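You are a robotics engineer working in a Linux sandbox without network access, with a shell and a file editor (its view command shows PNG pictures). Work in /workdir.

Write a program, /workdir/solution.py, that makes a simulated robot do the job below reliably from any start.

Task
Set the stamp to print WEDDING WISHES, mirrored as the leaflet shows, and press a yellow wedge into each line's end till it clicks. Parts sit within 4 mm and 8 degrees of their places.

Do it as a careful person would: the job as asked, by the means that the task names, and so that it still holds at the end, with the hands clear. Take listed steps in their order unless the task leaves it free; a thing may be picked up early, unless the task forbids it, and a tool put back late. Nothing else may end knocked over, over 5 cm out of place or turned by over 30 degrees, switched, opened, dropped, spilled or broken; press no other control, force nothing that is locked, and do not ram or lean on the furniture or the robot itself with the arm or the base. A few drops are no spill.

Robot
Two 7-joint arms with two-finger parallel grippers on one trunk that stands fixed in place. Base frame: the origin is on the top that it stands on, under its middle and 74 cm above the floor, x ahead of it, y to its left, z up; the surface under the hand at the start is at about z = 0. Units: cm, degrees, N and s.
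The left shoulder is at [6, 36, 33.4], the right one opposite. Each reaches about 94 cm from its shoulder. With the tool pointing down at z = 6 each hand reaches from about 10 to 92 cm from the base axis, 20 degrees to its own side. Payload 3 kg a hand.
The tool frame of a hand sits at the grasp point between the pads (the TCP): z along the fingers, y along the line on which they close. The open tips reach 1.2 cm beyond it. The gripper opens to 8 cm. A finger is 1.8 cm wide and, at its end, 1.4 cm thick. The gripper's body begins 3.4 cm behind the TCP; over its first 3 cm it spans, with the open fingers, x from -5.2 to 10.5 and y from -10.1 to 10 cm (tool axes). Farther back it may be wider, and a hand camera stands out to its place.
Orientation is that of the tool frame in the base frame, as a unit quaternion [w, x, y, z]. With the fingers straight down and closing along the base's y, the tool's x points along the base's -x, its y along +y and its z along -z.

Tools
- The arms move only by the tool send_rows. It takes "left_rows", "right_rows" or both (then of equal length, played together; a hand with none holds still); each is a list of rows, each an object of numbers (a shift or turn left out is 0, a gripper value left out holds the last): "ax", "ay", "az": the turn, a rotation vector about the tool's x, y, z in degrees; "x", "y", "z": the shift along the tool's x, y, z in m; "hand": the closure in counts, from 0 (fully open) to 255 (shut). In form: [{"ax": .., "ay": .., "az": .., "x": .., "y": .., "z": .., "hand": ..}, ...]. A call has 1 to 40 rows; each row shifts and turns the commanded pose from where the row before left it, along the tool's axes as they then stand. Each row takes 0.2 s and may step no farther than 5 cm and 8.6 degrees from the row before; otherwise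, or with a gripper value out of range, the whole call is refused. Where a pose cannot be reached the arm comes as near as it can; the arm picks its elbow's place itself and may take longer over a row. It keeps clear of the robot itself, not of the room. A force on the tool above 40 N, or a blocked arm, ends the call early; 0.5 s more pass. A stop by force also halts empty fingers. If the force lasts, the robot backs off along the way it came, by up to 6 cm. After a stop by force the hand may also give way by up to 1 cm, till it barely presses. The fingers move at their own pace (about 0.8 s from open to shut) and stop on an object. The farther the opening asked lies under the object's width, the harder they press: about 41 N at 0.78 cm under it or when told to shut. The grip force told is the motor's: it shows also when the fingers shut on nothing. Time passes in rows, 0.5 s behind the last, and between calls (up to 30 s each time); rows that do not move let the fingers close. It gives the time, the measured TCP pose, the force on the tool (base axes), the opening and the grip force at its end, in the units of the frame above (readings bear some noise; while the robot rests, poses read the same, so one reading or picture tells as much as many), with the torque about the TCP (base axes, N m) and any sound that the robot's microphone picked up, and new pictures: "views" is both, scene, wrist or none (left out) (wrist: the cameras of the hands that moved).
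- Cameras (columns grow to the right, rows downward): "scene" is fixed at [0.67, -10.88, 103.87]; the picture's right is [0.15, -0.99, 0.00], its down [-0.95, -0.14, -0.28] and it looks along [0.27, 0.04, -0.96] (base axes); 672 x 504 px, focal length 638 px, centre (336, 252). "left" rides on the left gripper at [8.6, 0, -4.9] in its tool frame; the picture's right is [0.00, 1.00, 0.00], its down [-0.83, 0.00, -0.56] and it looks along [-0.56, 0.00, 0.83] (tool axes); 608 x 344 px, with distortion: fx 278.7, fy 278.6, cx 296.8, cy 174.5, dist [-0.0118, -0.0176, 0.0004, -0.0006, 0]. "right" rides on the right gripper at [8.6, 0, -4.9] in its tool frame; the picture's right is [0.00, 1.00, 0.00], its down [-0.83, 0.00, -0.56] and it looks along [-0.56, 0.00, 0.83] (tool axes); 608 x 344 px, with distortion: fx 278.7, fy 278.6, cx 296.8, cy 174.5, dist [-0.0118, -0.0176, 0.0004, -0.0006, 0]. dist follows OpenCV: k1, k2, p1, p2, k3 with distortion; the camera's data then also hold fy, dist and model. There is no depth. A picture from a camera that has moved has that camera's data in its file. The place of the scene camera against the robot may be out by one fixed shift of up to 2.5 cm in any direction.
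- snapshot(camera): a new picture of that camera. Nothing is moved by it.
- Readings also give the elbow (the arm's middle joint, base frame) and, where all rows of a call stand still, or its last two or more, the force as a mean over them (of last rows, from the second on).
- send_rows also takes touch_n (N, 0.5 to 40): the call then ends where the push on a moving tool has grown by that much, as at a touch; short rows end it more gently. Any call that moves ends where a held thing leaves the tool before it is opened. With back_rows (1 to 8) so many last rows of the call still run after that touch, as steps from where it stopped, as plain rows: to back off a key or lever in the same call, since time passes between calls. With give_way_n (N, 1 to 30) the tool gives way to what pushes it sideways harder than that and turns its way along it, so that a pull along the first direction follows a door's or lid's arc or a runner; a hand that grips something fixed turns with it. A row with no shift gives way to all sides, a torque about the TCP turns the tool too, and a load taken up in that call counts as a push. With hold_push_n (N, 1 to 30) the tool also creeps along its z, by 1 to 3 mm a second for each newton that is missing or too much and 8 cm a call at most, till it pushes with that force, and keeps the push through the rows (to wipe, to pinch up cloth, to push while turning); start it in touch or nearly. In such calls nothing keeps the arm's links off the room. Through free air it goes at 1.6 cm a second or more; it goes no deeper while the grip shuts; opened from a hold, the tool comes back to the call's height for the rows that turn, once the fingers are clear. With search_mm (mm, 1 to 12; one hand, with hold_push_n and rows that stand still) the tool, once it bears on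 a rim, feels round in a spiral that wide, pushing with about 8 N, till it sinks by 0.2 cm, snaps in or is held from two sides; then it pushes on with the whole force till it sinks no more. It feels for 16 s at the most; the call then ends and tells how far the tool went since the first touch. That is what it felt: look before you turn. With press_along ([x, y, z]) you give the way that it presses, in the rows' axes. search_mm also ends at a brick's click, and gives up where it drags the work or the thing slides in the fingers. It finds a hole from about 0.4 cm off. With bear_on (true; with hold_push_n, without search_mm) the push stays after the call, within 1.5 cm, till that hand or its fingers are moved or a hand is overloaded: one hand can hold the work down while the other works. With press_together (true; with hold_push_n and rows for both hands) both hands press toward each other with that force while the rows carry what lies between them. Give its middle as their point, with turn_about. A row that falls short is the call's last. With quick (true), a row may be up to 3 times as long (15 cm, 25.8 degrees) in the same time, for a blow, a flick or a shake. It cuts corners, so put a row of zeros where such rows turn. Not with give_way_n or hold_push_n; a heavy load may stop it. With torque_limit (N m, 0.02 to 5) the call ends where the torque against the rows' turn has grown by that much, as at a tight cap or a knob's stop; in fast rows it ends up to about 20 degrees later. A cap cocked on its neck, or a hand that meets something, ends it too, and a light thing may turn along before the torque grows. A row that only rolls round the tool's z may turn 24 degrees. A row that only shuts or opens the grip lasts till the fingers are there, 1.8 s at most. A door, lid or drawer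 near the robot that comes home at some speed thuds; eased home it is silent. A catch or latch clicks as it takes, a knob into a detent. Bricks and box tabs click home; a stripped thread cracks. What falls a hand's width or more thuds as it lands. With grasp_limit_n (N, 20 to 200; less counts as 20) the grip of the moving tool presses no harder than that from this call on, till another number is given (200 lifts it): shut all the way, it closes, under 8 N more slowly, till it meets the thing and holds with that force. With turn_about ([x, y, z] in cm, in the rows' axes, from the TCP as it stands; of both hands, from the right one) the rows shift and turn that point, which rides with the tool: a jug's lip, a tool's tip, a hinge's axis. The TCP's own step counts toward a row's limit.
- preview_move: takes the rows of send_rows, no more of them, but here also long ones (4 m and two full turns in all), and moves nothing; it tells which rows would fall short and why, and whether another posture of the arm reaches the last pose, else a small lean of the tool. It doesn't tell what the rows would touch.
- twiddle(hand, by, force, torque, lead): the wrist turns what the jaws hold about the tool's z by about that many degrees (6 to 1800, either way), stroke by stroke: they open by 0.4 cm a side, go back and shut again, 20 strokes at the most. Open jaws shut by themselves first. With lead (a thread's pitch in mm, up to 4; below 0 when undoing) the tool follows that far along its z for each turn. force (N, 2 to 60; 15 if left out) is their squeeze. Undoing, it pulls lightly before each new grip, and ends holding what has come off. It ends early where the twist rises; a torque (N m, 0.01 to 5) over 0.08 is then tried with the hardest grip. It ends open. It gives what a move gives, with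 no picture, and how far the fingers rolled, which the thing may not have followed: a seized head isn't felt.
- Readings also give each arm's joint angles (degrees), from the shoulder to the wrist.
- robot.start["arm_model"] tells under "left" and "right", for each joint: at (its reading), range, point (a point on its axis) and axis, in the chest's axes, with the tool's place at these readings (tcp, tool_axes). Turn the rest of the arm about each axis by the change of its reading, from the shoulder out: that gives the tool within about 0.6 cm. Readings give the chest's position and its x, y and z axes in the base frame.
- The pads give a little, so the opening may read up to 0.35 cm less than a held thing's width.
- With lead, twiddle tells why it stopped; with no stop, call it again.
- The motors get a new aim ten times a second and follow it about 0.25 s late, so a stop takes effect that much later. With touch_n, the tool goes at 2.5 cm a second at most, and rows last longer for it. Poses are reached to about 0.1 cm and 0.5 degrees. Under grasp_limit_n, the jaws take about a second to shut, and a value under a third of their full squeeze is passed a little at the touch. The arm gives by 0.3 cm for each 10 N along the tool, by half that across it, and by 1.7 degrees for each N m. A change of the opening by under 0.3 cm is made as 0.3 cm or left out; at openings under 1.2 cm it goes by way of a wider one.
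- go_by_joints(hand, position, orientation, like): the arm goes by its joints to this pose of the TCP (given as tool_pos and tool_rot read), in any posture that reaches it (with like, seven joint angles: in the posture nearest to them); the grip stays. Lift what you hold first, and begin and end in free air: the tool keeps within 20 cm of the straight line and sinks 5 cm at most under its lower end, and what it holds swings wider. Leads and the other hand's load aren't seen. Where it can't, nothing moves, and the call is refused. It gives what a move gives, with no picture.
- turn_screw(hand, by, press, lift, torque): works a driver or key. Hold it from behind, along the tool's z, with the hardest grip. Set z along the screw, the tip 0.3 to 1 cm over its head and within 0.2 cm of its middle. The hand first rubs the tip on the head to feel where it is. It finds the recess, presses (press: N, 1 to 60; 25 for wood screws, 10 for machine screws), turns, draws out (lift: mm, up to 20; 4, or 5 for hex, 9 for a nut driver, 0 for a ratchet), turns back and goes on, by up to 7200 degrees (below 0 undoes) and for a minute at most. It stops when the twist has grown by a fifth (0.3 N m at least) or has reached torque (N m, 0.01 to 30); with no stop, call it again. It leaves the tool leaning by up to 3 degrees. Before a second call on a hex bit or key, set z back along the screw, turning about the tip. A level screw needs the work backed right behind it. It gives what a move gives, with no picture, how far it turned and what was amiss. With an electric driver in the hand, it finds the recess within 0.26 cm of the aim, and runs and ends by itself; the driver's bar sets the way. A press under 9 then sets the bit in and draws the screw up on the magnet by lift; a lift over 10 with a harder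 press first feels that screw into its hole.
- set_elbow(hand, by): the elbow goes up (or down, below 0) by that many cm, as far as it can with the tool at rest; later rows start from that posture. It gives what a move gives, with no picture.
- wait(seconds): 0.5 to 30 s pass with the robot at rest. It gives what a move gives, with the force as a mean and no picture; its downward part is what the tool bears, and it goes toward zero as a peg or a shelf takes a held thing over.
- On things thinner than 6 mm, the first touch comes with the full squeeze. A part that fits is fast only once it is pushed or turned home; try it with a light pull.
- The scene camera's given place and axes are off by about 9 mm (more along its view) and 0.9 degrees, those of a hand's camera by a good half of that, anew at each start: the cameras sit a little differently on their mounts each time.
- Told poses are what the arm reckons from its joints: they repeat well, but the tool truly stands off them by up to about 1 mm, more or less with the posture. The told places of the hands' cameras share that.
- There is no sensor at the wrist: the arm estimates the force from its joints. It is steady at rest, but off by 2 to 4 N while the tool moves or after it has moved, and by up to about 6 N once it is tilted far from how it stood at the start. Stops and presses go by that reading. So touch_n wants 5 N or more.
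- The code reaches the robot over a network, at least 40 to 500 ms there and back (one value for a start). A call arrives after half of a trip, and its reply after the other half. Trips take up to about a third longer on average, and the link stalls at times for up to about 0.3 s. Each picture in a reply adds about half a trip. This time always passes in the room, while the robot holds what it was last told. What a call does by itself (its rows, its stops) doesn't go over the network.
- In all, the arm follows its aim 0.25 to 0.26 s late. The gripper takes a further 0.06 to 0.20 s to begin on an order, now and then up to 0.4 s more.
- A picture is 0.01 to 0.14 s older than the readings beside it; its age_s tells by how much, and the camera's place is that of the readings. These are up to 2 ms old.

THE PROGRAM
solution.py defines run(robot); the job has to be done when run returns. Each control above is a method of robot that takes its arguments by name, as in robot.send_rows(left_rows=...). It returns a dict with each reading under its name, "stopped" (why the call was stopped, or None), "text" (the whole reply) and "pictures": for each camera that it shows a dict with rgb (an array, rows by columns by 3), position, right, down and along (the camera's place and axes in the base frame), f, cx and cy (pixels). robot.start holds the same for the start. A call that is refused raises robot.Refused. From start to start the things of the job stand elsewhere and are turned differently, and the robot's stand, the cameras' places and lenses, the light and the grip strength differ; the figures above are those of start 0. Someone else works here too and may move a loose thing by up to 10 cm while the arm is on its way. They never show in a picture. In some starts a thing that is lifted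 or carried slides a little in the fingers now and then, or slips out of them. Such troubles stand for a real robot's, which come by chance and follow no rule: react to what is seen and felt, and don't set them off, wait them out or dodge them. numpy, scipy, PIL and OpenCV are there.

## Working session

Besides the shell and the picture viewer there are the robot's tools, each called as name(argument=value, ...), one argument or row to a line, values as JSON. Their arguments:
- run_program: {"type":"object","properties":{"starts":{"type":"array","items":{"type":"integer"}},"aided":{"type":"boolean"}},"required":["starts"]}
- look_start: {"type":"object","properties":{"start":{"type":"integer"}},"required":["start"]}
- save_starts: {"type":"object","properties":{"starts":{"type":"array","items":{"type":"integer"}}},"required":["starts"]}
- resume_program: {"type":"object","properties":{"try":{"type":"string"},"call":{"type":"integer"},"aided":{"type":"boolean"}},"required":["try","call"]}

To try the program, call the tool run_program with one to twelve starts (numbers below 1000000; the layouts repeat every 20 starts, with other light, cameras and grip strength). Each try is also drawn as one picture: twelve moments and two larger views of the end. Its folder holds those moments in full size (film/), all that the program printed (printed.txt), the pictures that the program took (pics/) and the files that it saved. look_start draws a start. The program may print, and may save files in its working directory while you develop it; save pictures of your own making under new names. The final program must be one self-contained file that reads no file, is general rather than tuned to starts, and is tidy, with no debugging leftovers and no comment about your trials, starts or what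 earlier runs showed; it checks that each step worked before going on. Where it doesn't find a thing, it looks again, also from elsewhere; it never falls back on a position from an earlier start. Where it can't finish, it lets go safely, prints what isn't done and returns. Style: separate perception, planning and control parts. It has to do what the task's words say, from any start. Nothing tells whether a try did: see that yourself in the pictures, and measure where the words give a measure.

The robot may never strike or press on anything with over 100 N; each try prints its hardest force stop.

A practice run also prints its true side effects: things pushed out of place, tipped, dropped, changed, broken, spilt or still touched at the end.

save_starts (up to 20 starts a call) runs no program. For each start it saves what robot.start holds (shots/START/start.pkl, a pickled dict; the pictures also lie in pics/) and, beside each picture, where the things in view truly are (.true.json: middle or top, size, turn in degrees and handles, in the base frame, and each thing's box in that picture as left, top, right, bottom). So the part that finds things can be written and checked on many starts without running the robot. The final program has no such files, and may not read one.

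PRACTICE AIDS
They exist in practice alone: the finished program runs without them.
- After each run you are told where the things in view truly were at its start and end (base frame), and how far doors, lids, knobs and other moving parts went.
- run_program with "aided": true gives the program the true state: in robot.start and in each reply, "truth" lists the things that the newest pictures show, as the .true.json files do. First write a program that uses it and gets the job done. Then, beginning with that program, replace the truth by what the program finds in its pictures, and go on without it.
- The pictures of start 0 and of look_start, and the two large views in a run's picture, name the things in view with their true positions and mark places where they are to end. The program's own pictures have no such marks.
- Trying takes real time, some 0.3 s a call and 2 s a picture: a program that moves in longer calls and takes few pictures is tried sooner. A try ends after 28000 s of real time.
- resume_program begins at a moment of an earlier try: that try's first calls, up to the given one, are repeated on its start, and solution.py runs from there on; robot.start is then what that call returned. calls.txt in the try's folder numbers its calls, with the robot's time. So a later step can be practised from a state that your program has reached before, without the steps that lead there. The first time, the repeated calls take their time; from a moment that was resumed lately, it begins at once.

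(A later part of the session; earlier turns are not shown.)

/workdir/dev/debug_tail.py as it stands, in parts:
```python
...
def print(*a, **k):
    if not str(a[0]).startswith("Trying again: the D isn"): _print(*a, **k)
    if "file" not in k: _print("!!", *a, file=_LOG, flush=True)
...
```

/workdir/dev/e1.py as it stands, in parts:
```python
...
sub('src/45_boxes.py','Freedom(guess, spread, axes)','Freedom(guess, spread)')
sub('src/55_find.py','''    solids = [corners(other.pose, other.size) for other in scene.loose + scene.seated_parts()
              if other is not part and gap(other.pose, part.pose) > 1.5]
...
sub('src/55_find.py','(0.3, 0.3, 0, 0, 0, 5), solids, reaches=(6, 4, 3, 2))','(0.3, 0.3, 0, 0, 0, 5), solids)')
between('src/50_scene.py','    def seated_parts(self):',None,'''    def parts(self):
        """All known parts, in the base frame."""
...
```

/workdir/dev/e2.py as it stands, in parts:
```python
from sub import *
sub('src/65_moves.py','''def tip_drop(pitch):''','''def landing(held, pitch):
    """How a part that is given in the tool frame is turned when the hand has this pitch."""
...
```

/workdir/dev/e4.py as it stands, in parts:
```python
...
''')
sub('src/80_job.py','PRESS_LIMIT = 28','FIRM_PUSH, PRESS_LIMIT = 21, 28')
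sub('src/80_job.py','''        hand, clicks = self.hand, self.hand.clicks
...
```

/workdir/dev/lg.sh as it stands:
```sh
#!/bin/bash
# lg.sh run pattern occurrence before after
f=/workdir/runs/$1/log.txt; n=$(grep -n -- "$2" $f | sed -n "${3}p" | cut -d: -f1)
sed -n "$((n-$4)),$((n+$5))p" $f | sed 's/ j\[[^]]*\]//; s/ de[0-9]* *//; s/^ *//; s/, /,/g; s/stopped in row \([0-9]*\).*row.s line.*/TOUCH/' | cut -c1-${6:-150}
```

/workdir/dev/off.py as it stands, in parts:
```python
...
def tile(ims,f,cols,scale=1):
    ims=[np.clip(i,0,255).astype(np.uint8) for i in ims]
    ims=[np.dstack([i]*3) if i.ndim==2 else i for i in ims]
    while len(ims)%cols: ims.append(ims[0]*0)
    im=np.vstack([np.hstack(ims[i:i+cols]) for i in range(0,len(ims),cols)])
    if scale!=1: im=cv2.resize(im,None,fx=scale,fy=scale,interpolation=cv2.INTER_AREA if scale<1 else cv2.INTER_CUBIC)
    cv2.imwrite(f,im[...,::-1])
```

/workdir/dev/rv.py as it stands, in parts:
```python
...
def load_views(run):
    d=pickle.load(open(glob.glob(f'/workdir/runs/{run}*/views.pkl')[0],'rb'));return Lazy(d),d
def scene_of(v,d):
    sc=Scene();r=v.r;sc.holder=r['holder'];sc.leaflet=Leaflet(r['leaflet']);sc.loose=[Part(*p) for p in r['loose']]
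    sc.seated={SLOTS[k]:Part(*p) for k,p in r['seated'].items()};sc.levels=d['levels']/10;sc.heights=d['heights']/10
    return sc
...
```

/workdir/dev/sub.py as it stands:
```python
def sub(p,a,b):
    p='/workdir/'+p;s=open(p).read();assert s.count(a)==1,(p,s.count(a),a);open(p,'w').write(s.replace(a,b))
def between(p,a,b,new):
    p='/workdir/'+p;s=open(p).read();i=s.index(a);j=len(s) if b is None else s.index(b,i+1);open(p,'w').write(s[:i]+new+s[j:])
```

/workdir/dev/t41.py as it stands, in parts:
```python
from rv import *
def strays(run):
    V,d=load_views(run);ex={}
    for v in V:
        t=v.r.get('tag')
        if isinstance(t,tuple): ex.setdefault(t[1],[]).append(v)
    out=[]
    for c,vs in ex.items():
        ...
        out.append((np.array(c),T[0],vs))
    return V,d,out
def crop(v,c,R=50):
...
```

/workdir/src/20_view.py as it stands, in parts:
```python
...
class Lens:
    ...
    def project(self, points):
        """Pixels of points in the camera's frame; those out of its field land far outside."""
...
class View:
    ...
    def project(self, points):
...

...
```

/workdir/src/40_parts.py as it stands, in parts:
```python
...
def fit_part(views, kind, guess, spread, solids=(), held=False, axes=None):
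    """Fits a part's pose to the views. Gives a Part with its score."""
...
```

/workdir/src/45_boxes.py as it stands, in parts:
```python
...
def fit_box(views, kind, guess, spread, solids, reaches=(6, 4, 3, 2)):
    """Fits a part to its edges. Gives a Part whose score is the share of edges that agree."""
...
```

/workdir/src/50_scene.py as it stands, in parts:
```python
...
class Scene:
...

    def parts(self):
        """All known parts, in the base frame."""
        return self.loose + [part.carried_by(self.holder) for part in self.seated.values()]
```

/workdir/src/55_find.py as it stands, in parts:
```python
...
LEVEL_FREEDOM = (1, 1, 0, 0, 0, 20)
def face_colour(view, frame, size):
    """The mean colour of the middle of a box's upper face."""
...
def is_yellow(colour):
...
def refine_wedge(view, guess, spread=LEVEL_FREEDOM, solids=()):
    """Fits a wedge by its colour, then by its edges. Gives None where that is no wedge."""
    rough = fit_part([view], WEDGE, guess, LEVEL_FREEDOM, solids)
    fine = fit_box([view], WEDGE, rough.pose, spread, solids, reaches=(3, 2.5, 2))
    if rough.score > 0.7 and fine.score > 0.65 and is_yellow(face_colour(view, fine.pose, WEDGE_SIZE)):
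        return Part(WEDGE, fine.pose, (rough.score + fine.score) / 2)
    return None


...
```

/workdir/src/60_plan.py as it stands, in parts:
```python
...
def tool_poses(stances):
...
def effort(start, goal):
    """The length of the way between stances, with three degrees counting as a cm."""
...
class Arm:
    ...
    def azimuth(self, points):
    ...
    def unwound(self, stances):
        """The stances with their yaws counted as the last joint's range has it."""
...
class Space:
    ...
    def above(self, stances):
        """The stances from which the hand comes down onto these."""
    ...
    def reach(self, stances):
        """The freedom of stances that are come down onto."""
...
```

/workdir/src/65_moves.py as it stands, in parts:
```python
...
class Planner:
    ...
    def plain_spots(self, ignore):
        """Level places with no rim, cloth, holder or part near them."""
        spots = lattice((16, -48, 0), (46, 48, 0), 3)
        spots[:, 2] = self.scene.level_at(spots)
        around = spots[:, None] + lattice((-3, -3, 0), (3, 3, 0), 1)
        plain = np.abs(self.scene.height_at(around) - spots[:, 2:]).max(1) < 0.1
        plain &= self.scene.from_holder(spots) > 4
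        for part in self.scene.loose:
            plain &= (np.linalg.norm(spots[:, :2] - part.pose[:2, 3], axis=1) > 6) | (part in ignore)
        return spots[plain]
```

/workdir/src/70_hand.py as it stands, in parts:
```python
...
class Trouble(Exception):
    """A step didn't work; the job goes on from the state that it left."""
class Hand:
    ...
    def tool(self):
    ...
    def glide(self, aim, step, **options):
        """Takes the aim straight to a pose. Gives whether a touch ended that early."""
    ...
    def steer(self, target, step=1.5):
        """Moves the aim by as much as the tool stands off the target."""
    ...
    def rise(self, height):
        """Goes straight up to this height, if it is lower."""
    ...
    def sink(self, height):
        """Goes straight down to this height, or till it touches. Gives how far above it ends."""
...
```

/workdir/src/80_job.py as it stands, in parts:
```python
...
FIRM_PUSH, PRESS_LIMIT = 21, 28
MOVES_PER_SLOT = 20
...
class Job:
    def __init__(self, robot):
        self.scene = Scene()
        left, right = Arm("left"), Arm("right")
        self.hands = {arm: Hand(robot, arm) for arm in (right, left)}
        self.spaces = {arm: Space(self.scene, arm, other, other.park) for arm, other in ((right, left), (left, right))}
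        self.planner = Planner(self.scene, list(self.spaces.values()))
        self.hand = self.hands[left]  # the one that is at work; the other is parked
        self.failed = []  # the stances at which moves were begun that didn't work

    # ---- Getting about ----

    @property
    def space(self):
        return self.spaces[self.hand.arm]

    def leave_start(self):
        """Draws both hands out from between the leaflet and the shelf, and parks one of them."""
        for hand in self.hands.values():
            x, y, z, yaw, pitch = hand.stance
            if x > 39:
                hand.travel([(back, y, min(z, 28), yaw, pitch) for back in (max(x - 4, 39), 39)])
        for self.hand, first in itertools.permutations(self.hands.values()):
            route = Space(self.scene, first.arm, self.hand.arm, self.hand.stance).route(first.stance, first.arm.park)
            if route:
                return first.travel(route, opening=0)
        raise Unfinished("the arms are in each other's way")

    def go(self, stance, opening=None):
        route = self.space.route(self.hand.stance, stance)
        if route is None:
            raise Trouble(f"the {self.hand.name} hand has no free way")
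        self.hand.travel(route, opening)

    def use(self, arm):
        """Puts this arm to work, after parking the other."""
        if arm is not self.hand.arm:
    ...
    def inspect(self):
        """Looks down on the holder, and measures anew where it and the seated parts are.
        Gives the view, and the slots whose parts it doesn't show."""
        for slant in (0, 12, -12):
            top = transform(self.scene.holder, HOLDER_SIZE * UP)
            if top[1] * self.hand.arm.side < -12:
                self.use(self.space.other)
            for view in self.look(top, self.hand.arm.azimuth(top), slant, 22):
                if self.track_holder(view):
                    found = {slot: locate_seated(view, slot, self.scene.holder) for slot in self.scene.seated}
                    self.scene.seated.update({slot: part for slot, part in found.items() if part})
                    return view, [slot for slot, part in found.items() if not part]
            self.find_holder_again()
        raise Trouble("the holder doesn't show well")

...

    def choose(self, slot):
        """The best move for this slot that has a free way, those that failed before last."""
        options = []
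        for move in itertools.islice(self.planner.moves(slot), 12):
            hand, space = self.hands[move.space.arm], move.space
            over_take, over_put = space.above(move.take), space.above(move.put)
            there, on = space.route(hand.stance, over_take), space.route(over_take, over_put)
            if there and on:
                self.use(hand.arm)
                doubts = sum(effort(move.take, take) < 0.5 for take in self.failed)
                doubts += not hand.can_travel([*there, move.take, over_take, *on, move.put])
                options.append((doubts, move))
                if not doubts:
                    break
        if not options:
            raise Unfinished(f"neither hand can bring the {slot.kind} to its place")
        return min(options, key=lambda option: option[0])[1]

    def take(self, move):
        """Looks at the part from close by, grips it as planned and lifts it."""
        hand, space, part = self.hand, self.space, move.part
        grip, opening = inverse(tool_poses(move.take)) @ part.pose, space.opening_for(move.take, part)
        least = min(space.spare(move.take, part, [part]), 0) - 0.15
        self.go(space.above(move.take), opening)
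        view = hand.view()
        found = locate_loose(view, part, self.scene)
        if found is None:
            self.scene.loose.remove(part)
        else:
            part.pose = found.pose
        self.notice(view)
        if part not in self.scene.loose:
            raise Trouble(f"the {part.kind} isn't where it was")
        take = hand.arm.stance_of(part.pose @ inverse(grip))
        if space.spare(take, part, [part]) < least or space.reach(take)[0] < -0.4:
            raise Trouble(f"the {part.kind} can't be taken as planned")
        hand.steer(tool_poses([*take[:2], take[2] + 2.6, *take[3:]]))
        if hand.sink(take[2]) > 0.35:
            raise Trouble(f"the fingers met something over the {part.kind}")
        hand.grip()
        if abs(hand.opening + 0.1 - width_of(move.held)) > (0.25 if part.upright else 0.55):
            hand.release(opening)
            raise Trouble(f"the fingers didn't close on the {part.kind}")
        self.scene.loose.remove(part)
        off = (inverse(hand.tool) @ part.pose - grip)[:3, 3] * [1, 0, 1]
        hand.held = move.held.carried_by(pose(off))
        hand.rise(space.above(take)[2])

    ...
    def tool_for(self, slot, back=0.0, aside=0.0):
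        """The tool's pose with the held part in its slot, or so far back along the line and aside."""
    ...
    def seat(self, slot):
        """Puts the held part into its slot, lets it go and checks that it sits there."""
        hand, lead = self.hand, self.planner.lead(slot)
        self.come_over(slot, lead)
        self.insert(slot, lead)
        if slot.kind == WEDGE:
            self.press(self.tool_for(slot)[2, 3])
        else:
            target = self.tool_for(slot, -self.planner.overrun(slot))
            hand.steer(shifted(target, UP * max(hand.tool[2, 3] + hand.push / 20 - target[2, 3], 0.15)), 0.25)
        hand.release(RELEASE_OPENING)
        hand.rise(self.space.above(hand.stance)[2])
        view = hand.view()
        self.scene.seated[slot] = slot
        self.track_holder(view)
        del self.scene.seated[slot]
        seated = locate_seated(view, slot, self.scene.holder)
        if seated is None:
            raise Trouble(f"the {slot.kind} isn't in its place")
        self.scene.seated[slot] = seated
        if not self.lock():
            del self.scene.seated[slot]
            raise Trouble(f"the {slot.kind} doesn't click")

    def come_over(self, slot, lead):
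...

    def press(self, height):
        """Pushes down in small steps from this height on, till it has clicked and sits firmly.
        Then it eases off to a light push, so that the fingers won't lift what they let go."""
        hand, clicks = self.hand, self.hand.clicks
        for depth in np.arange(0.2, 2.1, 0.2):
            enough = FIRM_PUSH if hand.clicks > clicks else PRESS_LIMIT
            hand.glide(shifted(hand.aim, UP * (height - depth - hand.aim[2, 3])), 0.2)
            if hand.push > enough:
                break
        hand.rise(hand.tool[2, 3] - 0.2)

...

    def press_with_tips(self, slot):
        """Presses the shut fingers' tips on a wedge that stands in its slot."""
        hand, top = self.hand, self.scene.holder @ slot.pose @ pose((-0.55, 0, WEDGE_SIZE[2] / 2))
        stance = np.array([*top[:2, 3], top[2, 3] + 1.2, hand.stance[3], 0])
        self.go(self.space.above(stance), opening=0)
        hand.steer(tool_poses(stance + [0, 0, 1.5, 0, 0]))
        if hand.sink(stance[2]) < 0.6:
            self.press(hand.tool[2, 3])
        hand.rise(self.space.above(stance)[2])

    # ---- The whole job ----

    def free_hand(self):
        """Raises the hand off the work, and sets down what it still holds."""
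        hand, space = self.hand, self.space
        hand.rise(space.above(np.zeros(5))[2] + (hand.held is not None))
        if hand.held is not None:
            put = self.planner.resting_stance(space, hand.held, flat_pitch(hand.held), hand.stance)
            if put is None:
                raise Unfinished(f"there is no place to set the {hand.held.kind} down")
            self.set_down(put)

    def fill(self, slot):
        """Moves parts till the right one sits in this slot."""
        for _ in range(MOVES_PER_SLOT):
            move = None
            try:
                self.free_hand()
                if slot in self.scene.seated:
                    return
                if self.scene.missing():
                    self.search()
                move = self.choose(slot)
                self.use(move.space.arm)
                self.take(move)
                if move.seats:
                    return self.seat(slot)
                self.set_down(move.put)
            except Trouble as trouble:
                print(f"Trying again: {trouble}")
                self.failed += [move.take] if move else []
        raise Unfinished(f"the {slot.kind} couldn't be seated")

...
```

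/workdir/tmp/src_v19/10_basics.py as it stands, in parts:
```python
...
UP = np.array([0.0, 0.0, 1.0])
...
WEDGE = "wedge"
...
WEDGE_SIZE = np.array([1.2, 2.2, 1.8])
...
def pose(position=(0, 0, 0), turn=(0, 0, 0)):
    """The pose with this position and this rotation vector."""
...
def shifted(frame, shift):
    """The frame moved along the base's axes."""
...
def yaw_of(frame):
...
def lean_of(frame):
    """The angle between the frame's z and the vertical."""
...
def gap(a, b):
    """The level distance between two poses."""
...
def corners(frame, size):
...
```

```bash
cd /workdir; grep -n -B14 "^!! Trying" runs/020_start232/log.txt | grep -v "      #" | cut -c1-200; for s in 221 222 230 225; do echo == $s; grep -n -B6 -A40 "locate_loose view[0-9]* None" runs/020_start$s/log.txt | grep  "= \|^[0-9]*-> \|!!" | grep -v "choose\|examine" | sed 's/(view[^)]*)//; s/\[[0-9.]*s\]//; s/, /,/g' | cut -c1-170; done
```

```text
182-  = choose  left E[37.04, -0.06, 1.1] turn[0.0, 0.0, -30.1] s0.00 [36.83, 0.07, 2.47, -210.1, 0.0] > [24.59, -5.36, 4.27, -84.56, 0.0] seats=True [0.3s]
183-> take  left E[37.04, -0.06, 1.1] turn[0.0, 0.0, -30.1] s0.00 [36.83, 0.07, 2.47, -210.1, 0.0] > [24.59, -5.36, 4.27, -84.56, 0.0] seats=True
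190-    view23 left held None
191-  = locate_loose view23 None [0.0s]
192:!! Trying again: the E isn't where it was
== 221
449-> take  left G[28.07,-6.06,1.1] turn[0.0,0.0,29.8] s0.00 [27.86,-6.18,2.47,-150.2,0.0] > [37.34,-12.12,4.27,-71.1,0.0] seats=True
453:  = locate_loose view49 None 
454-!! Trying again: the G isn't where it was
456-> take  left G[28.07,-6.01,1.1] turn[-0.0,-0.0,-149.9] s0.98 [28.29,-5.88,2.47,30.07,0.0] > [37.34,-12.12,4.27,-71.1,0.0] seats=True
461-  = locate_loose view50 G[28.1,-5.99,1.1] turn[-0.0,-0.0,-150.3] s0.99 
466-> seat  G[-4.68,2.06,2.9] turn[0.0,0.0,0.0] s0.00
470-  = track_holder  True 
471-  = locate_held view51 G[0.34,0.04,1.36] turn[180.0,-0.0,0.0] s0.96 
472-> insert  G[-4.68,2.06,2.9] turn[0.0,0.0,0.0] s0.00 0.71
483-  = track_holder  True 
484-  = locate_seated view52 G[-4.75,2.02,2.91] turn[0.3,0.9,-0.5] s0.97 
491-> take  right W[43.89,-50.71,1.1] turn[0.0,0.0,-43.7] s0.99 [43.89,-50.71,1.94,46.3,15.0] > [25.0,-6.0,1.94,30.0,15.0] seats=False
982-> take  right wedge[43.43,14.85,1.3] turn[0.0,0.0,93.2] s1.00 [43.43,14.85,2.15,3.16,0.0] > [46.0,3.0,1.75,0.0,0.0] seats=False
988:  = locate_loose view95 None 
989-!! wedge Trouble("the wedge isn't where it was")
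990-> search 
1000-> inspect 
1004-  = track_holder  True 
1005-  = locate_seated view99 W[6.12,2.09,2.9] turn[-0.2,0.1,0.1] s0.99 
1006-  = locate_seated view99 E[4.31,2.08,2.9] turn[-0.1,0.1,0.2] s0.99 
1007-  = locate_seated view99 D[2.48,2.08,2.9] turn[-0.2,-0.1,0.1] s0.99 
1008-  = locate_seated view99 D[0.67,2.07,2.9] turn[-0.1,-0.0,0.3] s0.99 
1009-  = locate_seated view99 I[-1.13,2.09,2.9] turn[-0.2,0.1,0.5] s0.99 
1010-  = locate_seated view99 N[-2.94,2.07,2.9] turn[-0.2,-0.2,0.5] s0.99 
1011-  = locate_seated view99 G[-4.73,2.08,2.9] turn[-0.2,-0.0,0.6] s0.99 
1012-  = locate_seated view99 W[5.22,-2.03,2.9] turn[-0.1,-0.1,-0.1] s0.99 
1013-  = locate_seated view99 I[3.41,-2.06,2.9] turn[0.0,0.0,-0.1] s1.00 
1014-  = locate_seated view99 S[1.61,-2.09,2.9] turn[0.3,0.0,-0.1] s0.99 
1015-  = locate_seated view99 H[-0.21,-2.03,2.9] turn[-0.2,0.0,-0.2] s0.99 
1016-  = locate_seated view99 E[-2.03,-2.08,2.9] turn[-0.1,-0.1,0.1] s0.99 
1017-  = locate_seated view99 S[-3.93,-2.01,2.9] turn[-0.4,0.0,-0.1] s0.99 
1018-  = inspect  ) 
== 222
594-  = locate_seated view68 G[-4.8,2.05,2.9] turn[0.2,1.1,-1.3] s0.96 
596-> take  right W[43.89,-0.56,1.1] turn[-0.0,-0.0,149.9] s0.00 [44.11,-0.69,2.47,-30.08,0.0] > [27.1,-2.18,4.27,85.53,0.0] seats=True
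600:  = locate_loose view69 None 
601-!! Trying again: the W isn't where it was
609-> take  right W[44.11,-0.7,1.1] turn[0.0,0.0,-29.8] s0.99 [44.11,-0.7,1.75,-29.76,0.0] > [40.0,0.0,1.75,-30.0,0.0] seats=False
616-  = locate_loose view70 W[44.11,-0.68,1.1] turn[0.0,0.0,-29.8] s0.99 
621-> set_down  [40.0,0.0,1.75,-30.0,0.0]
632-> take  left W[40.0,-0.02,1.1] turn[-0.0,-0.0,-30.0] s0.00 [39.78,0.1,2.47,-30.02,0.0] > [27.1,-2.18,4.27,-94.47,0.0] seats=True
638-  = locate_loose view71 W[39.84,-0.08,1.1] turn[0.0,0.0,-29.5] s0.98 
999:  = locate_loose view96 None 
1000-!! wedge Trouble("the wedge isn't where it was")
1001-> search 
1011-> inspect 
1015-  = track_holder  True 
1016-  = locate_seated view100 None 
1017-  = locate_seated view100 E[4.3,2.07,2.9] turn[-0.0,0.0,0.2] s0.99 
1018-  = locate_seated view100 D[2.48,2.07,2.9] turn[-0.2,-0.2,-0.1] s0.99 
1019-  = locate_seated view100 D[0.66,2.08,2.9] turn[-0.1,0.1,-0.1] s0.99 
1020-  = locate_seated view100 I[-1.14,2.07,2.9] turn[-0.1,0.1,0.2] s0.99 
1021-  = locate_seated view100 N[-2.95,2.05,2.9] turn[-0.1,0.0,0.1] s0.99 
1022-  = locate_seated view100 G[-4.78,2.08,2.9] turn[-0.2,-0.1,-0.4] s0.99 
1023-  = locate_seated view100 W[5.22,-2.04,2.9] turn[-0.1,-0.1,-0.3] s0.99 
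1024-  = locate_seated view100 I[3.42,-2.06,2.9] turn[-0.0,-0.0,0.2] s1.00 
1025-  = locate_seated view100 S[1.61,-2.02,2.9] turn[-0.2,-0.0,-0.3] s0.99 
1026-  = locate_seated view100 H[-0.2,-2.03,2.9] turn[-0.1,0.0,-0.1] s0.99 
1027-  = locate_seated view100 E[-2.0,-2.03,2.9] turn[-0.2,-0.1,-0.3] s0.99 
1028-  = locate_seated view100 S[-3.86,-2.09,2.9] turn[0.2,-0.0,-0.6] s0.99 
1029-  = inspect  ) 
== 230
855-> take  left S[44.01,52.29,1.1] turn[0.0,0.0,147.6] s0.92 [44.01,52.29,1.94,-32.36,15.0] > [40.0,3.0,1.94,-30.0,15.0] seats=False
861:  = locate_loose view88 None 
862-!! Trying again: the S isn't where it was
863-> search 
873-> inspect 
880-  = track_holder  True 
881-  = locate_seated view92 W[6.13,2.09,2.9] turn[-0.3,0.0,0.2] s0.99 
882-  = locate_seated view92 E[4.32,2.06,2.9] turn[-0.1,0.0,0.1] s0.99 
883-  = locate_seated view92 D[2.5,2.08,2.9] turn[-0.2,-0.1,0.1] s0.99 
884-  = locate_seated view92 D[0.7,2.06,2.9] turn[-0.0,-0.1,0.3] s0.99 
885-  = locate_seated view92 I[-1.11,2.03,2.9] turn[0.2,0.1,0.3] s0.99 
886-  = locate_seated view92 N[-2.93,2.03,2.9] turn[0.1,0.0,-0.3] s0.99 
887-  = locate_seated view92 G[-4.79,2.04,2.9] turn[0.1,-0.1,-0.2] s0.99 
888-  = locate_seated view92 W[5.23,-2.06,2.9] turn[0.1,-0.2,-0.1] s0.99 
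889-  = locate_seated view92 I[3.41,-2.09,2.9] turn[0.1,-0.1,0.1] s0.99 
890-  = locate_seated view92 S[1.6,-2.05,2.9] turn[-0.1,0.0,0.1] s0.99 
891-  = locate_seated view92 H[-0.24,-2.06,2.9] turn[0.0,0.1,0.9] s0.99 
892-  = locate_seated view92 E[-2.06,-2.09,2.9] turn[0.2,-0.0,0.3] s0.99 
893-  = inspect  ) 
1076:  = locate_loose view126 None 
1077-!! Trying again: the S isn't where it was
1078-> search 
1089-> inspect 
1093-  = track_holder  True 
1094-  = locate_seated view130 W[6.13,2.09,2.9] turn[-0.2,-0.1,0.1] s0.99 
1095-  = locate_seated view130 E[4.32,2.07,2.9] turn[0.1,0.1,-0.0] s0.99 
1096-  = locate_seated view130 D[2.5,2.08,2.9] turn[-0.2,-0.1,0.1] s0.99 
1097-  = locate_seated view130 D[0.7,2.06,2.9] turn[-0.0,-0.0,0.2] s0.99 
1098-  = locate_seated view130 I[-1.11,2.04,2.9] turn[0.1,0.1,0.0] s1.00 
1099-  = locate_seated view130 N[-2.93,2.04,2.9] turn[0.1,0.0,0.0] s0.99 
1100-  = locate_seated view130 G[-4.78,2.04,2.9] turn[0.2,-0.0,-0.4] s0.99 
1101-  = locate_seated view130 W[5.22,-2.06,2.9] turn[0.0,0.1,0.1] s0.99 
1102-  = locate_seated view130 I[3.41,-2.09,2.9] turn[0.1,-0.1,-0.1] s0.99 
1103-  = locate_seated view130 S[1.59,-2.05,2.9] turn[-0.0,0.0,0.1] s0.99 
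1104-  = locate_seated view130 H[-0.24,-2.05,2.9] turn[-0.0,0.0,0.8] s0.99 
1105-  = locate_seated view130 E[-2.06,-2.08,2.9] turn[0.3,-0.0,0.5] s0.99 
1106-  = inspect  ) 
1446:  = locate_loose view182 None 
1447-!! wedge Trouble("the wedge isn't where it was")
1448-> search 
1458-> inspect 
1463-  = track_holder  True 
1464-  = locate_seated view186 None 
1465-  = locate_seated view186 E[4.25,2.09,2.9] turn[0.8,0.2,0.0] s0.98 
1466-  = locate_seated view186 D[2.44,2.08,2.9] turn[-0.3,-0.1,-0.0] s0.99 
1467-  = locate_seated view186 D[0.63,2.09,2.9] turn[0.1,-0.0,-0.1] s0.99 
1468-  = locate_seated view186 I[-1.18,2.06,2.9] turn[0.1,-0.0,0.0] s0.99 
1469-  = locate_seated view186 N[-2.99,2.05,2.9] turn[0.0,-0.2,-0.3] s0.99 
1470-  = locate_seated view186 G[-4.79,2.07,2.9] turn[0.2,-0.3,-0.1] s0.99 
1471-  = locate_seated view186 W[5.15,-2.04,2.9] turn[0.1,0.0,0.2] s0.98 
1472-  = locate_seated view186 I[3.35,-2.07,2.9] turn[0.2,-0.1,0.5] s0.99 
1473-  = locate_seated view186 S[1.52,-2.01,2.9] turn[0.2,-0.0,0.3] s0.99 
1474-  = locate_seated view186 H[-0.3,-2.03,2.9] turn[-0.1,-0.1,0.3] s0.99 
1475-  = locate_seated view186 E[-2.12,-2.05,2.9] turn[0.3,-0.1,-0.1] s0.98 
1476-  = locate_seated view186 S[-3.97,-2.04,2.9] turn[0.4,-0.2,-0.4] s0.99 
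1477-  = locate_seated view186 wedge[-6.3,2.06,2.7] turn[0.0,0.0,0.0] s0.00 
1478-  = inspect  ) 
== 225
436-> take  left G[42.9,33.51,1.5] turn[-0.0,-0.0,-96.8] s0.99 [42.9,33.51,2.34,-6.85,15.0] > [31.0,9.0,1.94,0.0,15.0] seats=False
441:  = locate_loose view49 None 
442-!! Trying again: the G isn't where it was
444-> take  left G[44.36,40.81,1.5] turn[0.0,0.0,-86.6] s0.98 [44.36,40.81,2.34,3.39,15.0] > [31.0,9.0,1.94,0.0,15.0] seats=False
449-  = locate_loose view50 G[44.35,40.8,1.5] turn[0.0,0.0,-86.4] s0.99 
454-> set_down  [31.0,9.0,1.94,0.0,15.0]
465-> take  right G[30.96,9.03,1.1] turn[0.0,-0.0,-90.2] s0.00 [30.97,9.28,2.47,89.77,0.0] > [33.55,0.81,4.27,215.85,0.0] seats=True
475-  = locate_loose view51 G[30.91,9.06,1.1] turn[-0.0,-0.0,-90.7] s0.99 
480-> seat  G[-4.68,2.06,2.9] turn[0.0,0.0,0.0] s0.00
995:  = locate_loose view93 None 
996-!! Trying again: the wedge isn't where it was
997-> search 
1009-> inspect 
1013-  = track_holder  True 
1014-  = locate_seated view97 W[6.1,2.08,2.9] turn[-0.0,-0.1,0.3] s0.99 
1015-  = locate_seated view97 E[4.29,2.05,2.9] turn[0.5,0.1,-0.1] s0.99 
1016-  = locate_seated view97 D[2.48,2.03,2.9] turn[0.3,-0.2,0.1] s0.99 
1017-  = locate_seated view97 D[0.67,2.09,2.9] turn[-0.2,-0.2,-0.4] s0.99 
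1018-  = locate_seated view97 I[-1.14,2.09,2.9] turn[-0.2,0.1,-0.1] s0.99 
1019-  = locate_seated view97 N[-2.94,2.04,2.9] turn[0.1,-0.1,0.2] s0.99 
1020-  = locate_seated view97 G[-4.73,2.04,2.9] turn[0.4,-0.2,0.1] s0.99 
1021-  = locate_seated view97 W[5.23,-2.07,2.9] turn[0.3,-0.1,0.5] s0.99 
1022-  = locate_seated view97 I[3.42,-2.09,2.9] turn[0.3,-0.0,0.3] s1.00 
1023-  = locate_seated view97 S[1.61,-2.07,2.9] turn[0.2,0.0,-0.4] s0.99 
1024-  = locate_seated view97 H[-0.2,-2.07,2.9] turn[0.2,-0.1,0.1] s0.99 
1025-  = locate_seated view97 E[-2.01,-2.05,2.9] turn[0.1,-0.1,-0.1] s0.99 
1026-  = locate_seated view97 S[-3.88,-2.05,2.9] turn[0.2,-0.0,-0.4] s0.99 
1027-  = locate_seated view97 wedge[-6.3,2.06,2.7] turn[0.0,0.0,0.0] s0.00 
1028-  = inspect  ) 
```

```bash
cd /workdir/dev; cat > t59.py <<'E'
from t41 import *
ims=[]
for run,k in (('020_start221',95),('020_start222',96),('020_start230',182),('020_start225',93),('020_start222',100),('020_start230',186),('020_start230',88),('020_start230',126),('020_start232',23)):
    V,d=load_views(run);v=V[k];sc=scene_of(v,d);im=v.raw.copy()
    p=min(sc.loose,key=lambda p:np.linalg.norm(p.pose[:2,3]-v.tool[:2,3])) if sc.loose else None
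    if p is not None and gap(p.pose,v.tool)<2:
        for q in v.project(corners(p.pose,p.size)): cv2.circle(im,tuple(q.round().astype(int).tolist()),1,(255,0,255),-1)
        t=min(v.r['truth'],key=lambda t:np.linalg.norm(t['centre']-p.pose[:3,3]));print(run,k,p.kind,p.pose[:3,3].round(2),round(yaw_of(p.pose)),round(lean_of(p.pose)),t['centre'],t['yaw'],t['tilt'])
        if p.kind==WEDGE:
            r=fit_part([v],WEDGE,p.pose,LEVEL_FREEDOM);f=fit_box([v],WEDGE,r.pose,LEVEL_FREEDOM,[],(3,2.5,2));print('   ',r.score,f.score,face_colour(v,f.pose,WEDGE_SIZE))
    ims.append(im)
tile(ims,'/workdir/tmp/g.png',3,.9)
E
python3 t59.py; grep -n DROP ../runs/020_start232/log.txt
```

```text
020_start221 95 wedge [43.43 14.85  1.3 ] 93 0 [40.0, 11.0, 1.3] -90.0 0
    0.0 0.0 [ 78.72917  106.404884 135.53082 ]
020_start222 96 wedge [ 29.56 -17.36   1.3 ] 82 0 [29.3, -14.8, 1.0] -96.0 90
    0.0 0.0 [83.43063  86.90287  48.082912]
020_start230 182 wedge [42.93 16.47  1.3 ] 90 0 [43.0, 16.5, 1.3] -90.0 0
    0.9888094948596151 0.6 [186.95055  141.28937   37.649414]
020_start225 93 wedge [30.96 14.99  0.6 ] 117 90 [31.1, 15.4, 0.6] 1.0 90
    0.9420076924920572 1.0 [157.38995 123.87229  41.81706]
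020_start230 88 S [44.01 52.29  1.1 ] 148 0 [43.0, 16.5, 1.3] -90.0 0
020_start230 126 S [29.89 -0.78  4.92] 46 85 [30.0, -0.6, 2.9] 43.0 0
020_start232 23 E [37.04 -0.06  1.1 ] -30 0 [38.2, -9.8, 1.1] -31.0 0
```

View /workdir/tmp/g.png

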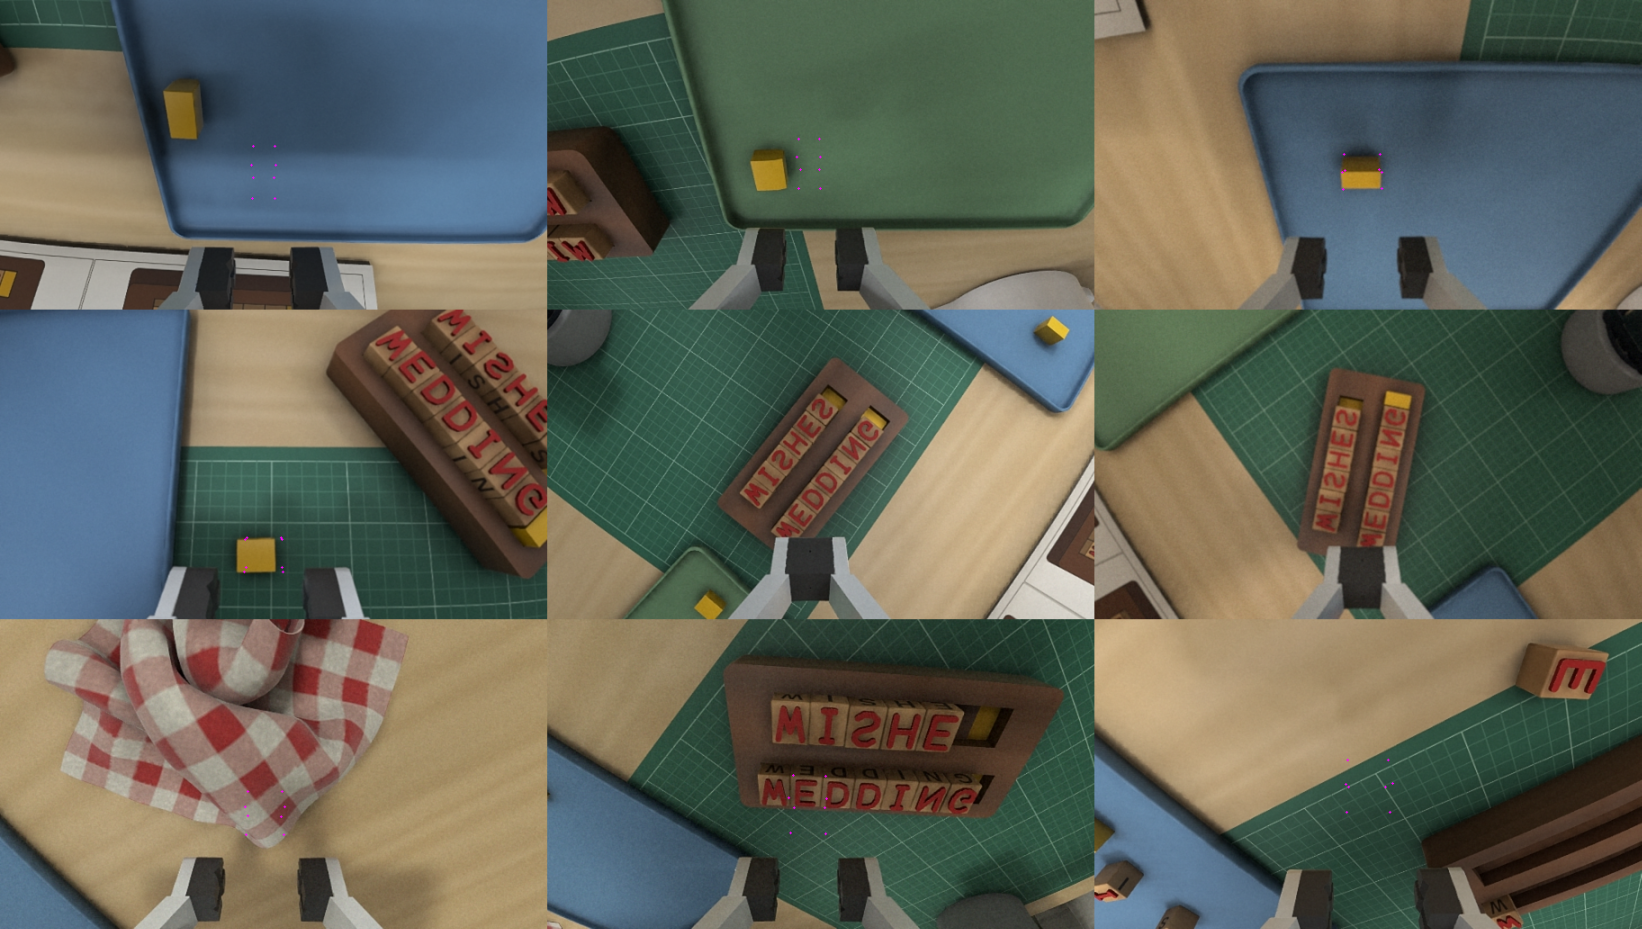

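```bash
cd /workdir; for r in runs/020_*; do echo -n "${r:14} skip $(grep -c SKIP $r/log.txt) snap $(grep -c snap $r/log.txt) pop $(grep -c "pop" $r/log.txt) tips $(grep -c "> press_with_tips" $r/log.txt) | "; done; echo; dev/lg.sh 020_start227 "^> press_with" 1 0 14 100;  for r in runs/020_*; do grep -A3 "snap" $r/log.txt | grep -v "^--" | sed 's/.*r \[[^,]*,[^,]*,//; s/ j\[.*de[0-9]*//; s/, /,/g; s/,[^,]*,[^,]*\] o/ o/' | paste - - - - | cut -c1-150; done
```

```text
116 skip 0 snap 2 pop 0 tips 0 | 221 skip 2 snap 2 pop 0 tips 2 | 222 skip 0 snap 2 pop 0 tips 0 | 224 skip 1 snap 2 pop 0 tips 1 | 225 skip 0 snap 2 pop 0 tips 0 | 227 skip 2 snap 2 pop 0 tips 2 | 228 skip 2 snap 2 pop 0 tips 2 | 229 skip 2 snap 2 pop 0 tips 2 | 230 skip 0 snap 2 pop 0 tips 0 | 231 skip 0 snap 2 pop 0 tips 0 | 232 skip 0 snap 0 pop 0 tips 0 | 327 skip 2 snap 2 pop 0 tips 2 | 
> press_with_tips  wedge[-6.3,2.06,2.7] turn[0.0,0.0,0.0] s0.00
#693 t980.8 l 1r [31.21,-2.78,9.2,-145.56,0.14] o0.0 F[0.9,1.2,-0.9]
#694 t981.8 l 2r [31.27,-2.69,6.2,-145.56,-0.29] o0.0 F[0.1,-0.6,1.4]
#695 t983.6 l 4r [31.29,-2.71,4.96,-145.56,-0.29] o0.0 F[0.4,0.0,1.5]TOUCH
> press  5.01
#696 t984.4 l 1r [31.29,-2.73,4.94,-145.56,-0.18] o0.0 F[-0.6,1.6,6.6]
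#697 t985.4 l 2r [31.3,-2.73,4.93,-145.56,-0.25] o0.0 F[-2.0,3.5,12.2]
#698 t986.4 l 2r [31.29,-2.73,4.9,-145.56,-0.25] o0.0 F[-3.0,5.1,17.0]
#699 t987.2 l 1r [31.27,-2.72,4.83,-145.45,-0.14] o0.0 F[-3.8,5.5,20.2]snap  
#700 t988.3 l 2r [31.28,-2.74,4.83,-145.45,-0.14] o0.0 F[-5.0,7.2,25.7]
#701 t989.1 l 1r [31.29,-2.74,4.84,-145.45,-0.25] o0.0 F[-1.3,1.9,7.5]
#702 t990.5 l 4r [31.25,-2.71,9.17,-145.56,-0.29] o0.0 F[1.4,-1.0,0.1]
#703 t994.2 l 14r [33.61,5.58,12.7,-52.62,-0.31] o0.0 F[0.4,-1.8,-0.3]
#704 t997.6 l 14r [35.96,13.76,16.13,40.35,-0.25] o0.0 F[2.6,-2.4,-0.2]
#705 t999.1 l 4r [33.86,27.89,23.36,40.24,-0.03] o0.0 F[1.5,-0.6,1.0]
 4.29 o2.09 F[-1.4,-1.0,15.9] snap  	 4.22 o2.09 F[-2.9,-2.2,20.2]   	 4.21 o2.09 F[-1.7,-2.8,23.6]   	 4.21 o2.08 F[2.1,0.8,7.5]   
 4.18 o2.12 F[-1.3,6.4,15.7] snap  	 4.17 o2.12 F[-2.5,7.2,20.6]   	 4.05 o2.12 F[-3.6,8.0,22.8]   	 4.05 o2.12 F[0.7,2.2,4.8]   
 4.83 o0.0 F[-1.9,6.4,17.4] snap  	 4.83 o0.0 F[-2.4,7.6,21.2]   	 4.84 o0.0 F[1.1,0.3,7.2]   	 9.12 o0.0 F[0.0,-0.9,-2.3]   
 4.86 o0.0 F[-1.0,-4.8,14.9] snap  	 4.86 o0.0 F[-4.6,-4.4,20.4]   	 4.86 o0.0 F[-3.2,-5.7,25.1]   	 4.87 o0.0 F[2.1,-2.2,6.3]   
 4.31 o2.08 F[-2.4,-4.1,17.3] snap  	 4.3 o2.08 F[-1.6,-5.2,21.7]   	 4.31 o2.08 F[2.0,3.5,4.2]   	 4.16 o2.69 F[0.7,1.6,0.7]   
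 4.27 o2.08 F[-1.4,-3.5,14.9] snap  	 4.26 o2.08 F[-2.1,-5.1,20.1]   	 4.24 o2.08 F[-2.6,-7.1,25.3]   	 4.25 o2.08 F[1.3,0.4,5.1]   
 4.86 o0.0 F[-0.4,6.9,17.8] snap  	 4.86 o0.0 F[-0.8,8.0,21.9]   	 4.87 o0.0 F[1.5,2.9,6.5]   	 9.26 o0.0 F[-0.8,0.5,-0.8]   
 4.14 o2.14 F[-1.2,6.2,16.8] snap  	 4.13 o2.14 F[-1.9,7.8,21.6]   	 4.14 o2.14 F[0.5,-1.5,4.1]   	 4.13 o2.72 F[1.0,-0.8,-1.9]   
 4.21 o2.09 F[-3.2,3.4,17.6] snap  	 4.21 o2.09 F[-4.5,5.0,23.0]   	 4.22 o2.09 F[-0.9,-1.9,6.1]   	 4.21 o2.69 F[-0.1,0.0,1.2]   
 4.35 o2.09 F[-3.4,-3.6,15.0] snap  	 4.35 o2.09 F[-4.8,-4.9,19.4]   	 4.3 o2.09 F[-5.4,-6.4,24.1]   	 4.3 o2.09 F[1.2,-1.0,6.0]   
 4.83 o0.0 F[-3.8,5.5,20.2] snap  	 4.83 o0.0 F[-5.0,7.2,25.7]   	 4.84 o0.0 F[-1.3,1.9,7.5]   	 9.17 o0.0 F[1.4,-1.0,0.1]   
 4.83 o0.0 F[-2.3,-3.6,10.9] snap  	 4.83 o0.0 F[-3.3,-4.7,16.1]   	 4.82 o0.0 F[-4.8,-6.3,22.1]   	 4.83 o0.0 F[-0.8,-2.2,5.8]   
 4.84 o0.0 F[-4.8,8.9,18.9] snap  	 4.84 o0.0 F[-6.1,10.8,24.2]   	 4.85 o0.0 F[-2.4,5.0,6.8]   	 9.32 o0.0 F[-0.7,-0.3,-1.2]   
 4.85 o0.0 F[-3.3,5.3,13.8] snap  	 4.84 o0.0 F[-5.7,7.9,19.3]   	 4.84 o0.0 F[-4.6,8.0,23.1]   	 4.85 o0.0 F[-1.8,2.4,8.4]   
 4.81 o0.0 F[-3.1,6.2,18.3] snap  	 4.8 o0.0 F[-4.7,7.7,23.6]   	 4.81 o0.0 F[-0.5,2.0,6.5]   	 9.18 o0.0 F[-0.2,-0.6,0.3]   
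 4.85 o0.0 F[-3.9,-3.0,17.2] snap  	 4.84 o0.0 F[-4.8,-6.1,22.4]   	 4.86 o0.0 F[-1.3,-1.8,5.2]   	 9.49 o0.0 F[-0.7,-1.2,-1.1]   
 4.2 o2.11 F[-2.7,3.8,16.5] snap  	 4.18 o2.11 F[-3.1,7.3,21.5]   	 4.19 o2.11 F[-0.5,-1.2,4.5]   	 4.18 o2.72 F[-0.7,-1.0,-0.4]   
 4.26 o2.08 F[-1.4,2.6,16.1] snap  	 4.26 o2.08 F[-1.6,6.4,21.6]   	 4.27 o2.08 F[0.8,-2.0,5.9]   	 4.26 o2.69 F[0.7,-0.4,0.9]   
 4.18 o2.11 F[-0.4,7.2,15.6] snap  	 4.18 o2.11 F[-1.2,9.0,21.1]   	 4.18 o2.11 F[0.5,4.8,7.9]   	 4.18 o2.7 F[1.8,1.7,-1.2]   
 4.15 o2.11 F[0.6,6.4,18.1] snap  	 4.15 o2.11 F[-1.8,10.1,24.4]   	 4.16 o2.11 F[0.1,0.8,6.0]   	 4.15 o2.7 F[1.8,0.9,0.9]   
 4.75 o0.0 F[-6.8,4.9,13.1] snap  	 4.75 o0.0 F[-7.6,6.2,18.4]   	 4.74 o0.0 F[-8.8,7.8,24.1]   	 4.75 o0.0 F[-5.6,3.4,8.2]   
 4.85 o0.0 F[-3.0,-2.4,15.6] snap  	 4.84 o0.0 F[-4.1,-3.5,21.1]   	 4.85 o0.0 F[-0.7,-0.1,7.0]   	 9.47 o0.0 F[0.8,1.2,-0.9]   
```

```bash
cd /workdir/dev; cat > e5.py <<'E'
from sub import *
J='src/80_job.py'
sub(J,'''        self.failed = []  # the stances at which moves were begun that didn't work
''','')
sub(J,'self.hand.arm.azimuth(top), slant, 22)','self.hand.arm.azimuth(top), slant, 26)')
between(J,'    def choose(self, slot):','        options = []','''    def choose(self, slot, failed, daring):
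        """The best move for this slot that has a free way. Each failure at a move's stance is a
        doubt, and so is the robot's own warning; more doubts than daring put a move last."""
''')
sub(J,'for take in self.failed)','for take in failed)')
sub(J,'''                if not doubts:
                    break
''','''                if doubts <= daring:
                    break
''')
sub(J,'''        hand.steer(tool_poses([*take[:2], take[2] + 2.6, *take[3:]]))
''','''        hand.steer(tool_poses([*take[:2], take[2] + 2.6, *take[3:]]))
        self.scene.loose.remove(part)  # should the grip fail, the part is looked for anew
''')
sub(J,'''        self.scene.loose.remove(part)
        off = ''','''        off = ''')
sub(J,'''            self.press(self.tool_for(slot)[2, 3])
''','''            self.press(self.tool_for(slot)[2, 3], len(self.scene.wedges()) + 1)
''')
sub(J,'''        if not self.lock():
            del self.scene.seated[slot]
            raise Trouble(f"the {slot.kind} doesn't click")
''','''        if slot.kind == WEDGE:
            self.press_with_tips(slot)
            if not self.lock():
                del self.scene.seated[slot]
                raise Trouble("the wedge doesn't click")
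''')
between(J,'    def press(self, height):','    def press_with_tips','''    @property
    def locked(self):
        """How many wedges have clicked home."""
        return sum(hand.clicks for hand in self.hands.values())

    def press(self, height, wanted):
        """Pushes down in small steps from this height on, till so many wedges have clicked and the
        push is firm. Then it eases off to a light push, lest the fingers lift what they let go."""
        hand = self.hand
        for depth in np.arange(0.2, 2.1, 0.2):
            enough = FIRM_PUSH if self.locked >= wanted else PRESS_LIMIT
            hand.glide(shifted(hand.aim, UP * (height - depth - hand.aim[2, 3])), 0.2)
            if hand.push > enough:
                break
        hand.rise(hand.tool[2, 3] - 0.2)

''')
sub(J,'''        stance = np.array([*top[:2, 3], top[2, 3] + 1.2, hand.stance[3], 0])
        self.go(self.space.above(stance), opening=0)
''','''        hand = self.hand''')
between(J,'    def press_with_tips','    # ---- The whole job','''    def press_with_tips(self, slot):
        """Presses the shut fingers' tips on a wedge that stands in its slot."""
        top = self.scene.holder @ slot.pose @ pose((-0.55, 0, WEDGE_SIZE[2] / 2 + 1.2))
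        options = [(space, space.arm.unwound([*top[:3, 3], yaw_of(top) + flip, 0]))
                   for space in self.spaces.values() for flip in (0, 180)]
        space, stance = min(options, key=lambda option: effort(self.hand.stance, option[1])
                            - 1000 * min(option[0].reach([option[1]])[0], -0.3))
        self.use(space.arm)
        self.go(space.above(stance), opening=0)
        self.hand.steer(tool_poses(stance + [0, 0, 1.5, 0, 0]))
        if self.hand.sink(stance[2]) < 0.6:
            self.press(self.hand.tool[2, 3], len(self.scene.wedges()))
        self.hand.rise(space.above(stance)[2])

    def lock(self):
        """Presses on the seated wedges while one of them hasn't clicked, or has popped up again.
        Gives whether all of them are locked."""
        wedges = self.scene.wedges()
        for slot in wedges[::-1] * 2:
            if self.locked < len(wedges):
                self.press_with_tips(slot)
        return self.locked >= len(wedges)

''')
sub(J,'''        for _ in range(MOVES_PER_SLOT):
''','''        failed = []
        for count in range(MOVES_PER_SLOT):
''')
sub(J,'self.choose(slot)','self.choose(slot, failed, count // 5)')
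sub(J,'self.failed += ','failed += ')
sub('src/50_scene.py','    def parts(self):','''    def wedges(self):
        """The slots that hold their wedges."""
        return [slot for slot in self.seated if slot.kind == WEDGE]

    def parts(self):''')
sub('src/65_moves.py','''(np.linalg.norm(spots[:, :2] - part.pose[:2, 3], axis=1) > 6) | (part in ignore)''','''np.linalg.norm(spots[:, :2] - part.pose[:2, 3], axis=1) > (2 if part in ignore else 6)''')
sub('src/65_moves.py','''"""Level places with no rim, cloth, holder or part near them."""''','''"""Level places with no rim, cloth, holder or part near them; only a little off the ignored parts."""''')
sub('src/55_find.py','''    if rough.score > 0.7 and fine.score > 0.65 and is_yellow(face_colour(view, fine.pose, WEDGE_SIZE)):''','''    fits = rough.score > 0.7 and fine.score > (0.45 if rough.score > 0.97 else 0.65)
    if fits and is_yellow(face_colour(view, fine.pose, WEDGE_SIZE)):''')
E
python3 e5.py; sed -n '/def choose/,/def set_down/p' ../src/80_job.py
```

```text
    def choose(self, slot, failed, daring):
        """The best move for this slot that has a free way. Each failure at a move's stance is a
        doubt, and so is the robot's own warning; more doubts than daring put a move last."""
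        options = []
        for move in itertools.islice(self.planner.moves(slot), 12):
            hand, space = self.hands[move.space.arm], move.space
            over_take, over_put = space.above(move.take), space.above(move.put)
            there, on = space.route(hand.stance, over_take), space.route(over_take, over_put)
            if there and on:
                self.use(hand.arm)
                doubts = sum(effort(move.take, take) < 0.5 for take in failed)
                doubts += not hand.can_travel([*there, move.take, over_take, *on, move.put])
                options.append((doubts, move))
                if doubts <= daring:
                    break
        if not options:
            raise Unfinished(f"neither hand can bring the {slot.kind} to its place")
        return min(options, key=lambda option: option[0])[1]

    def take(self, move):
        """Looks at the part from close by, grips it as planned and lifts it."""
        hand, space, part = self.hand, self.space, move.part
        grip, opening = inverse(tool_poses(move.take)) @ part.pose, space.opening_for(move.take, part)
        least = min(space.spare(move.take, part, [part]), 0) - 0.15
        self.go(space.above(move.take), opening)
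        view = hand.view()
        found = locate_loose(view, part, self.scene)
        if found is None:
            self.scene.loose.remove(part)
        else:
            part.pose = found.pose
        self.notice(view)
        if part not in self.scene.loose:
            raise Trouble(f"the {part.kind} isn't where it was")
        take = hand.arm.stance_of(part.pose @ inverse(grip))
        if space.spare(take, part, [part]) < least or space.reach(take)[0] < -0.4:
            raise Trouble(f"the {part.kind} can't be taken as planned")
        hand.steer(tool_poses([*take[:2], take[2] + 2.6, *take[3:]]))
        self.scene.loose.remove(part)  # should the grip fail, the part is looked for anew
        if hand.sink(take[2]) > 0.35:
            raise Trouble(f"the fingers met something over the {part.kind}")
        hand.grip()
        if abs(hand.opening + 0.1 - width_of(move.held)) > (0.25 if part.upright else 0.55):
            hand.release(opening)
            raise Trouble(f"the fingers didn't close on the {part.kind}")
        off = (inverse(hand.tool) @ part.pose - grip)[:3, 3] * [1, 0, 1]
        hand.held = move.held.carried_by(pose(off))
        hand.rise(space.above(take)[2])

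    def set_down(self, put):
```

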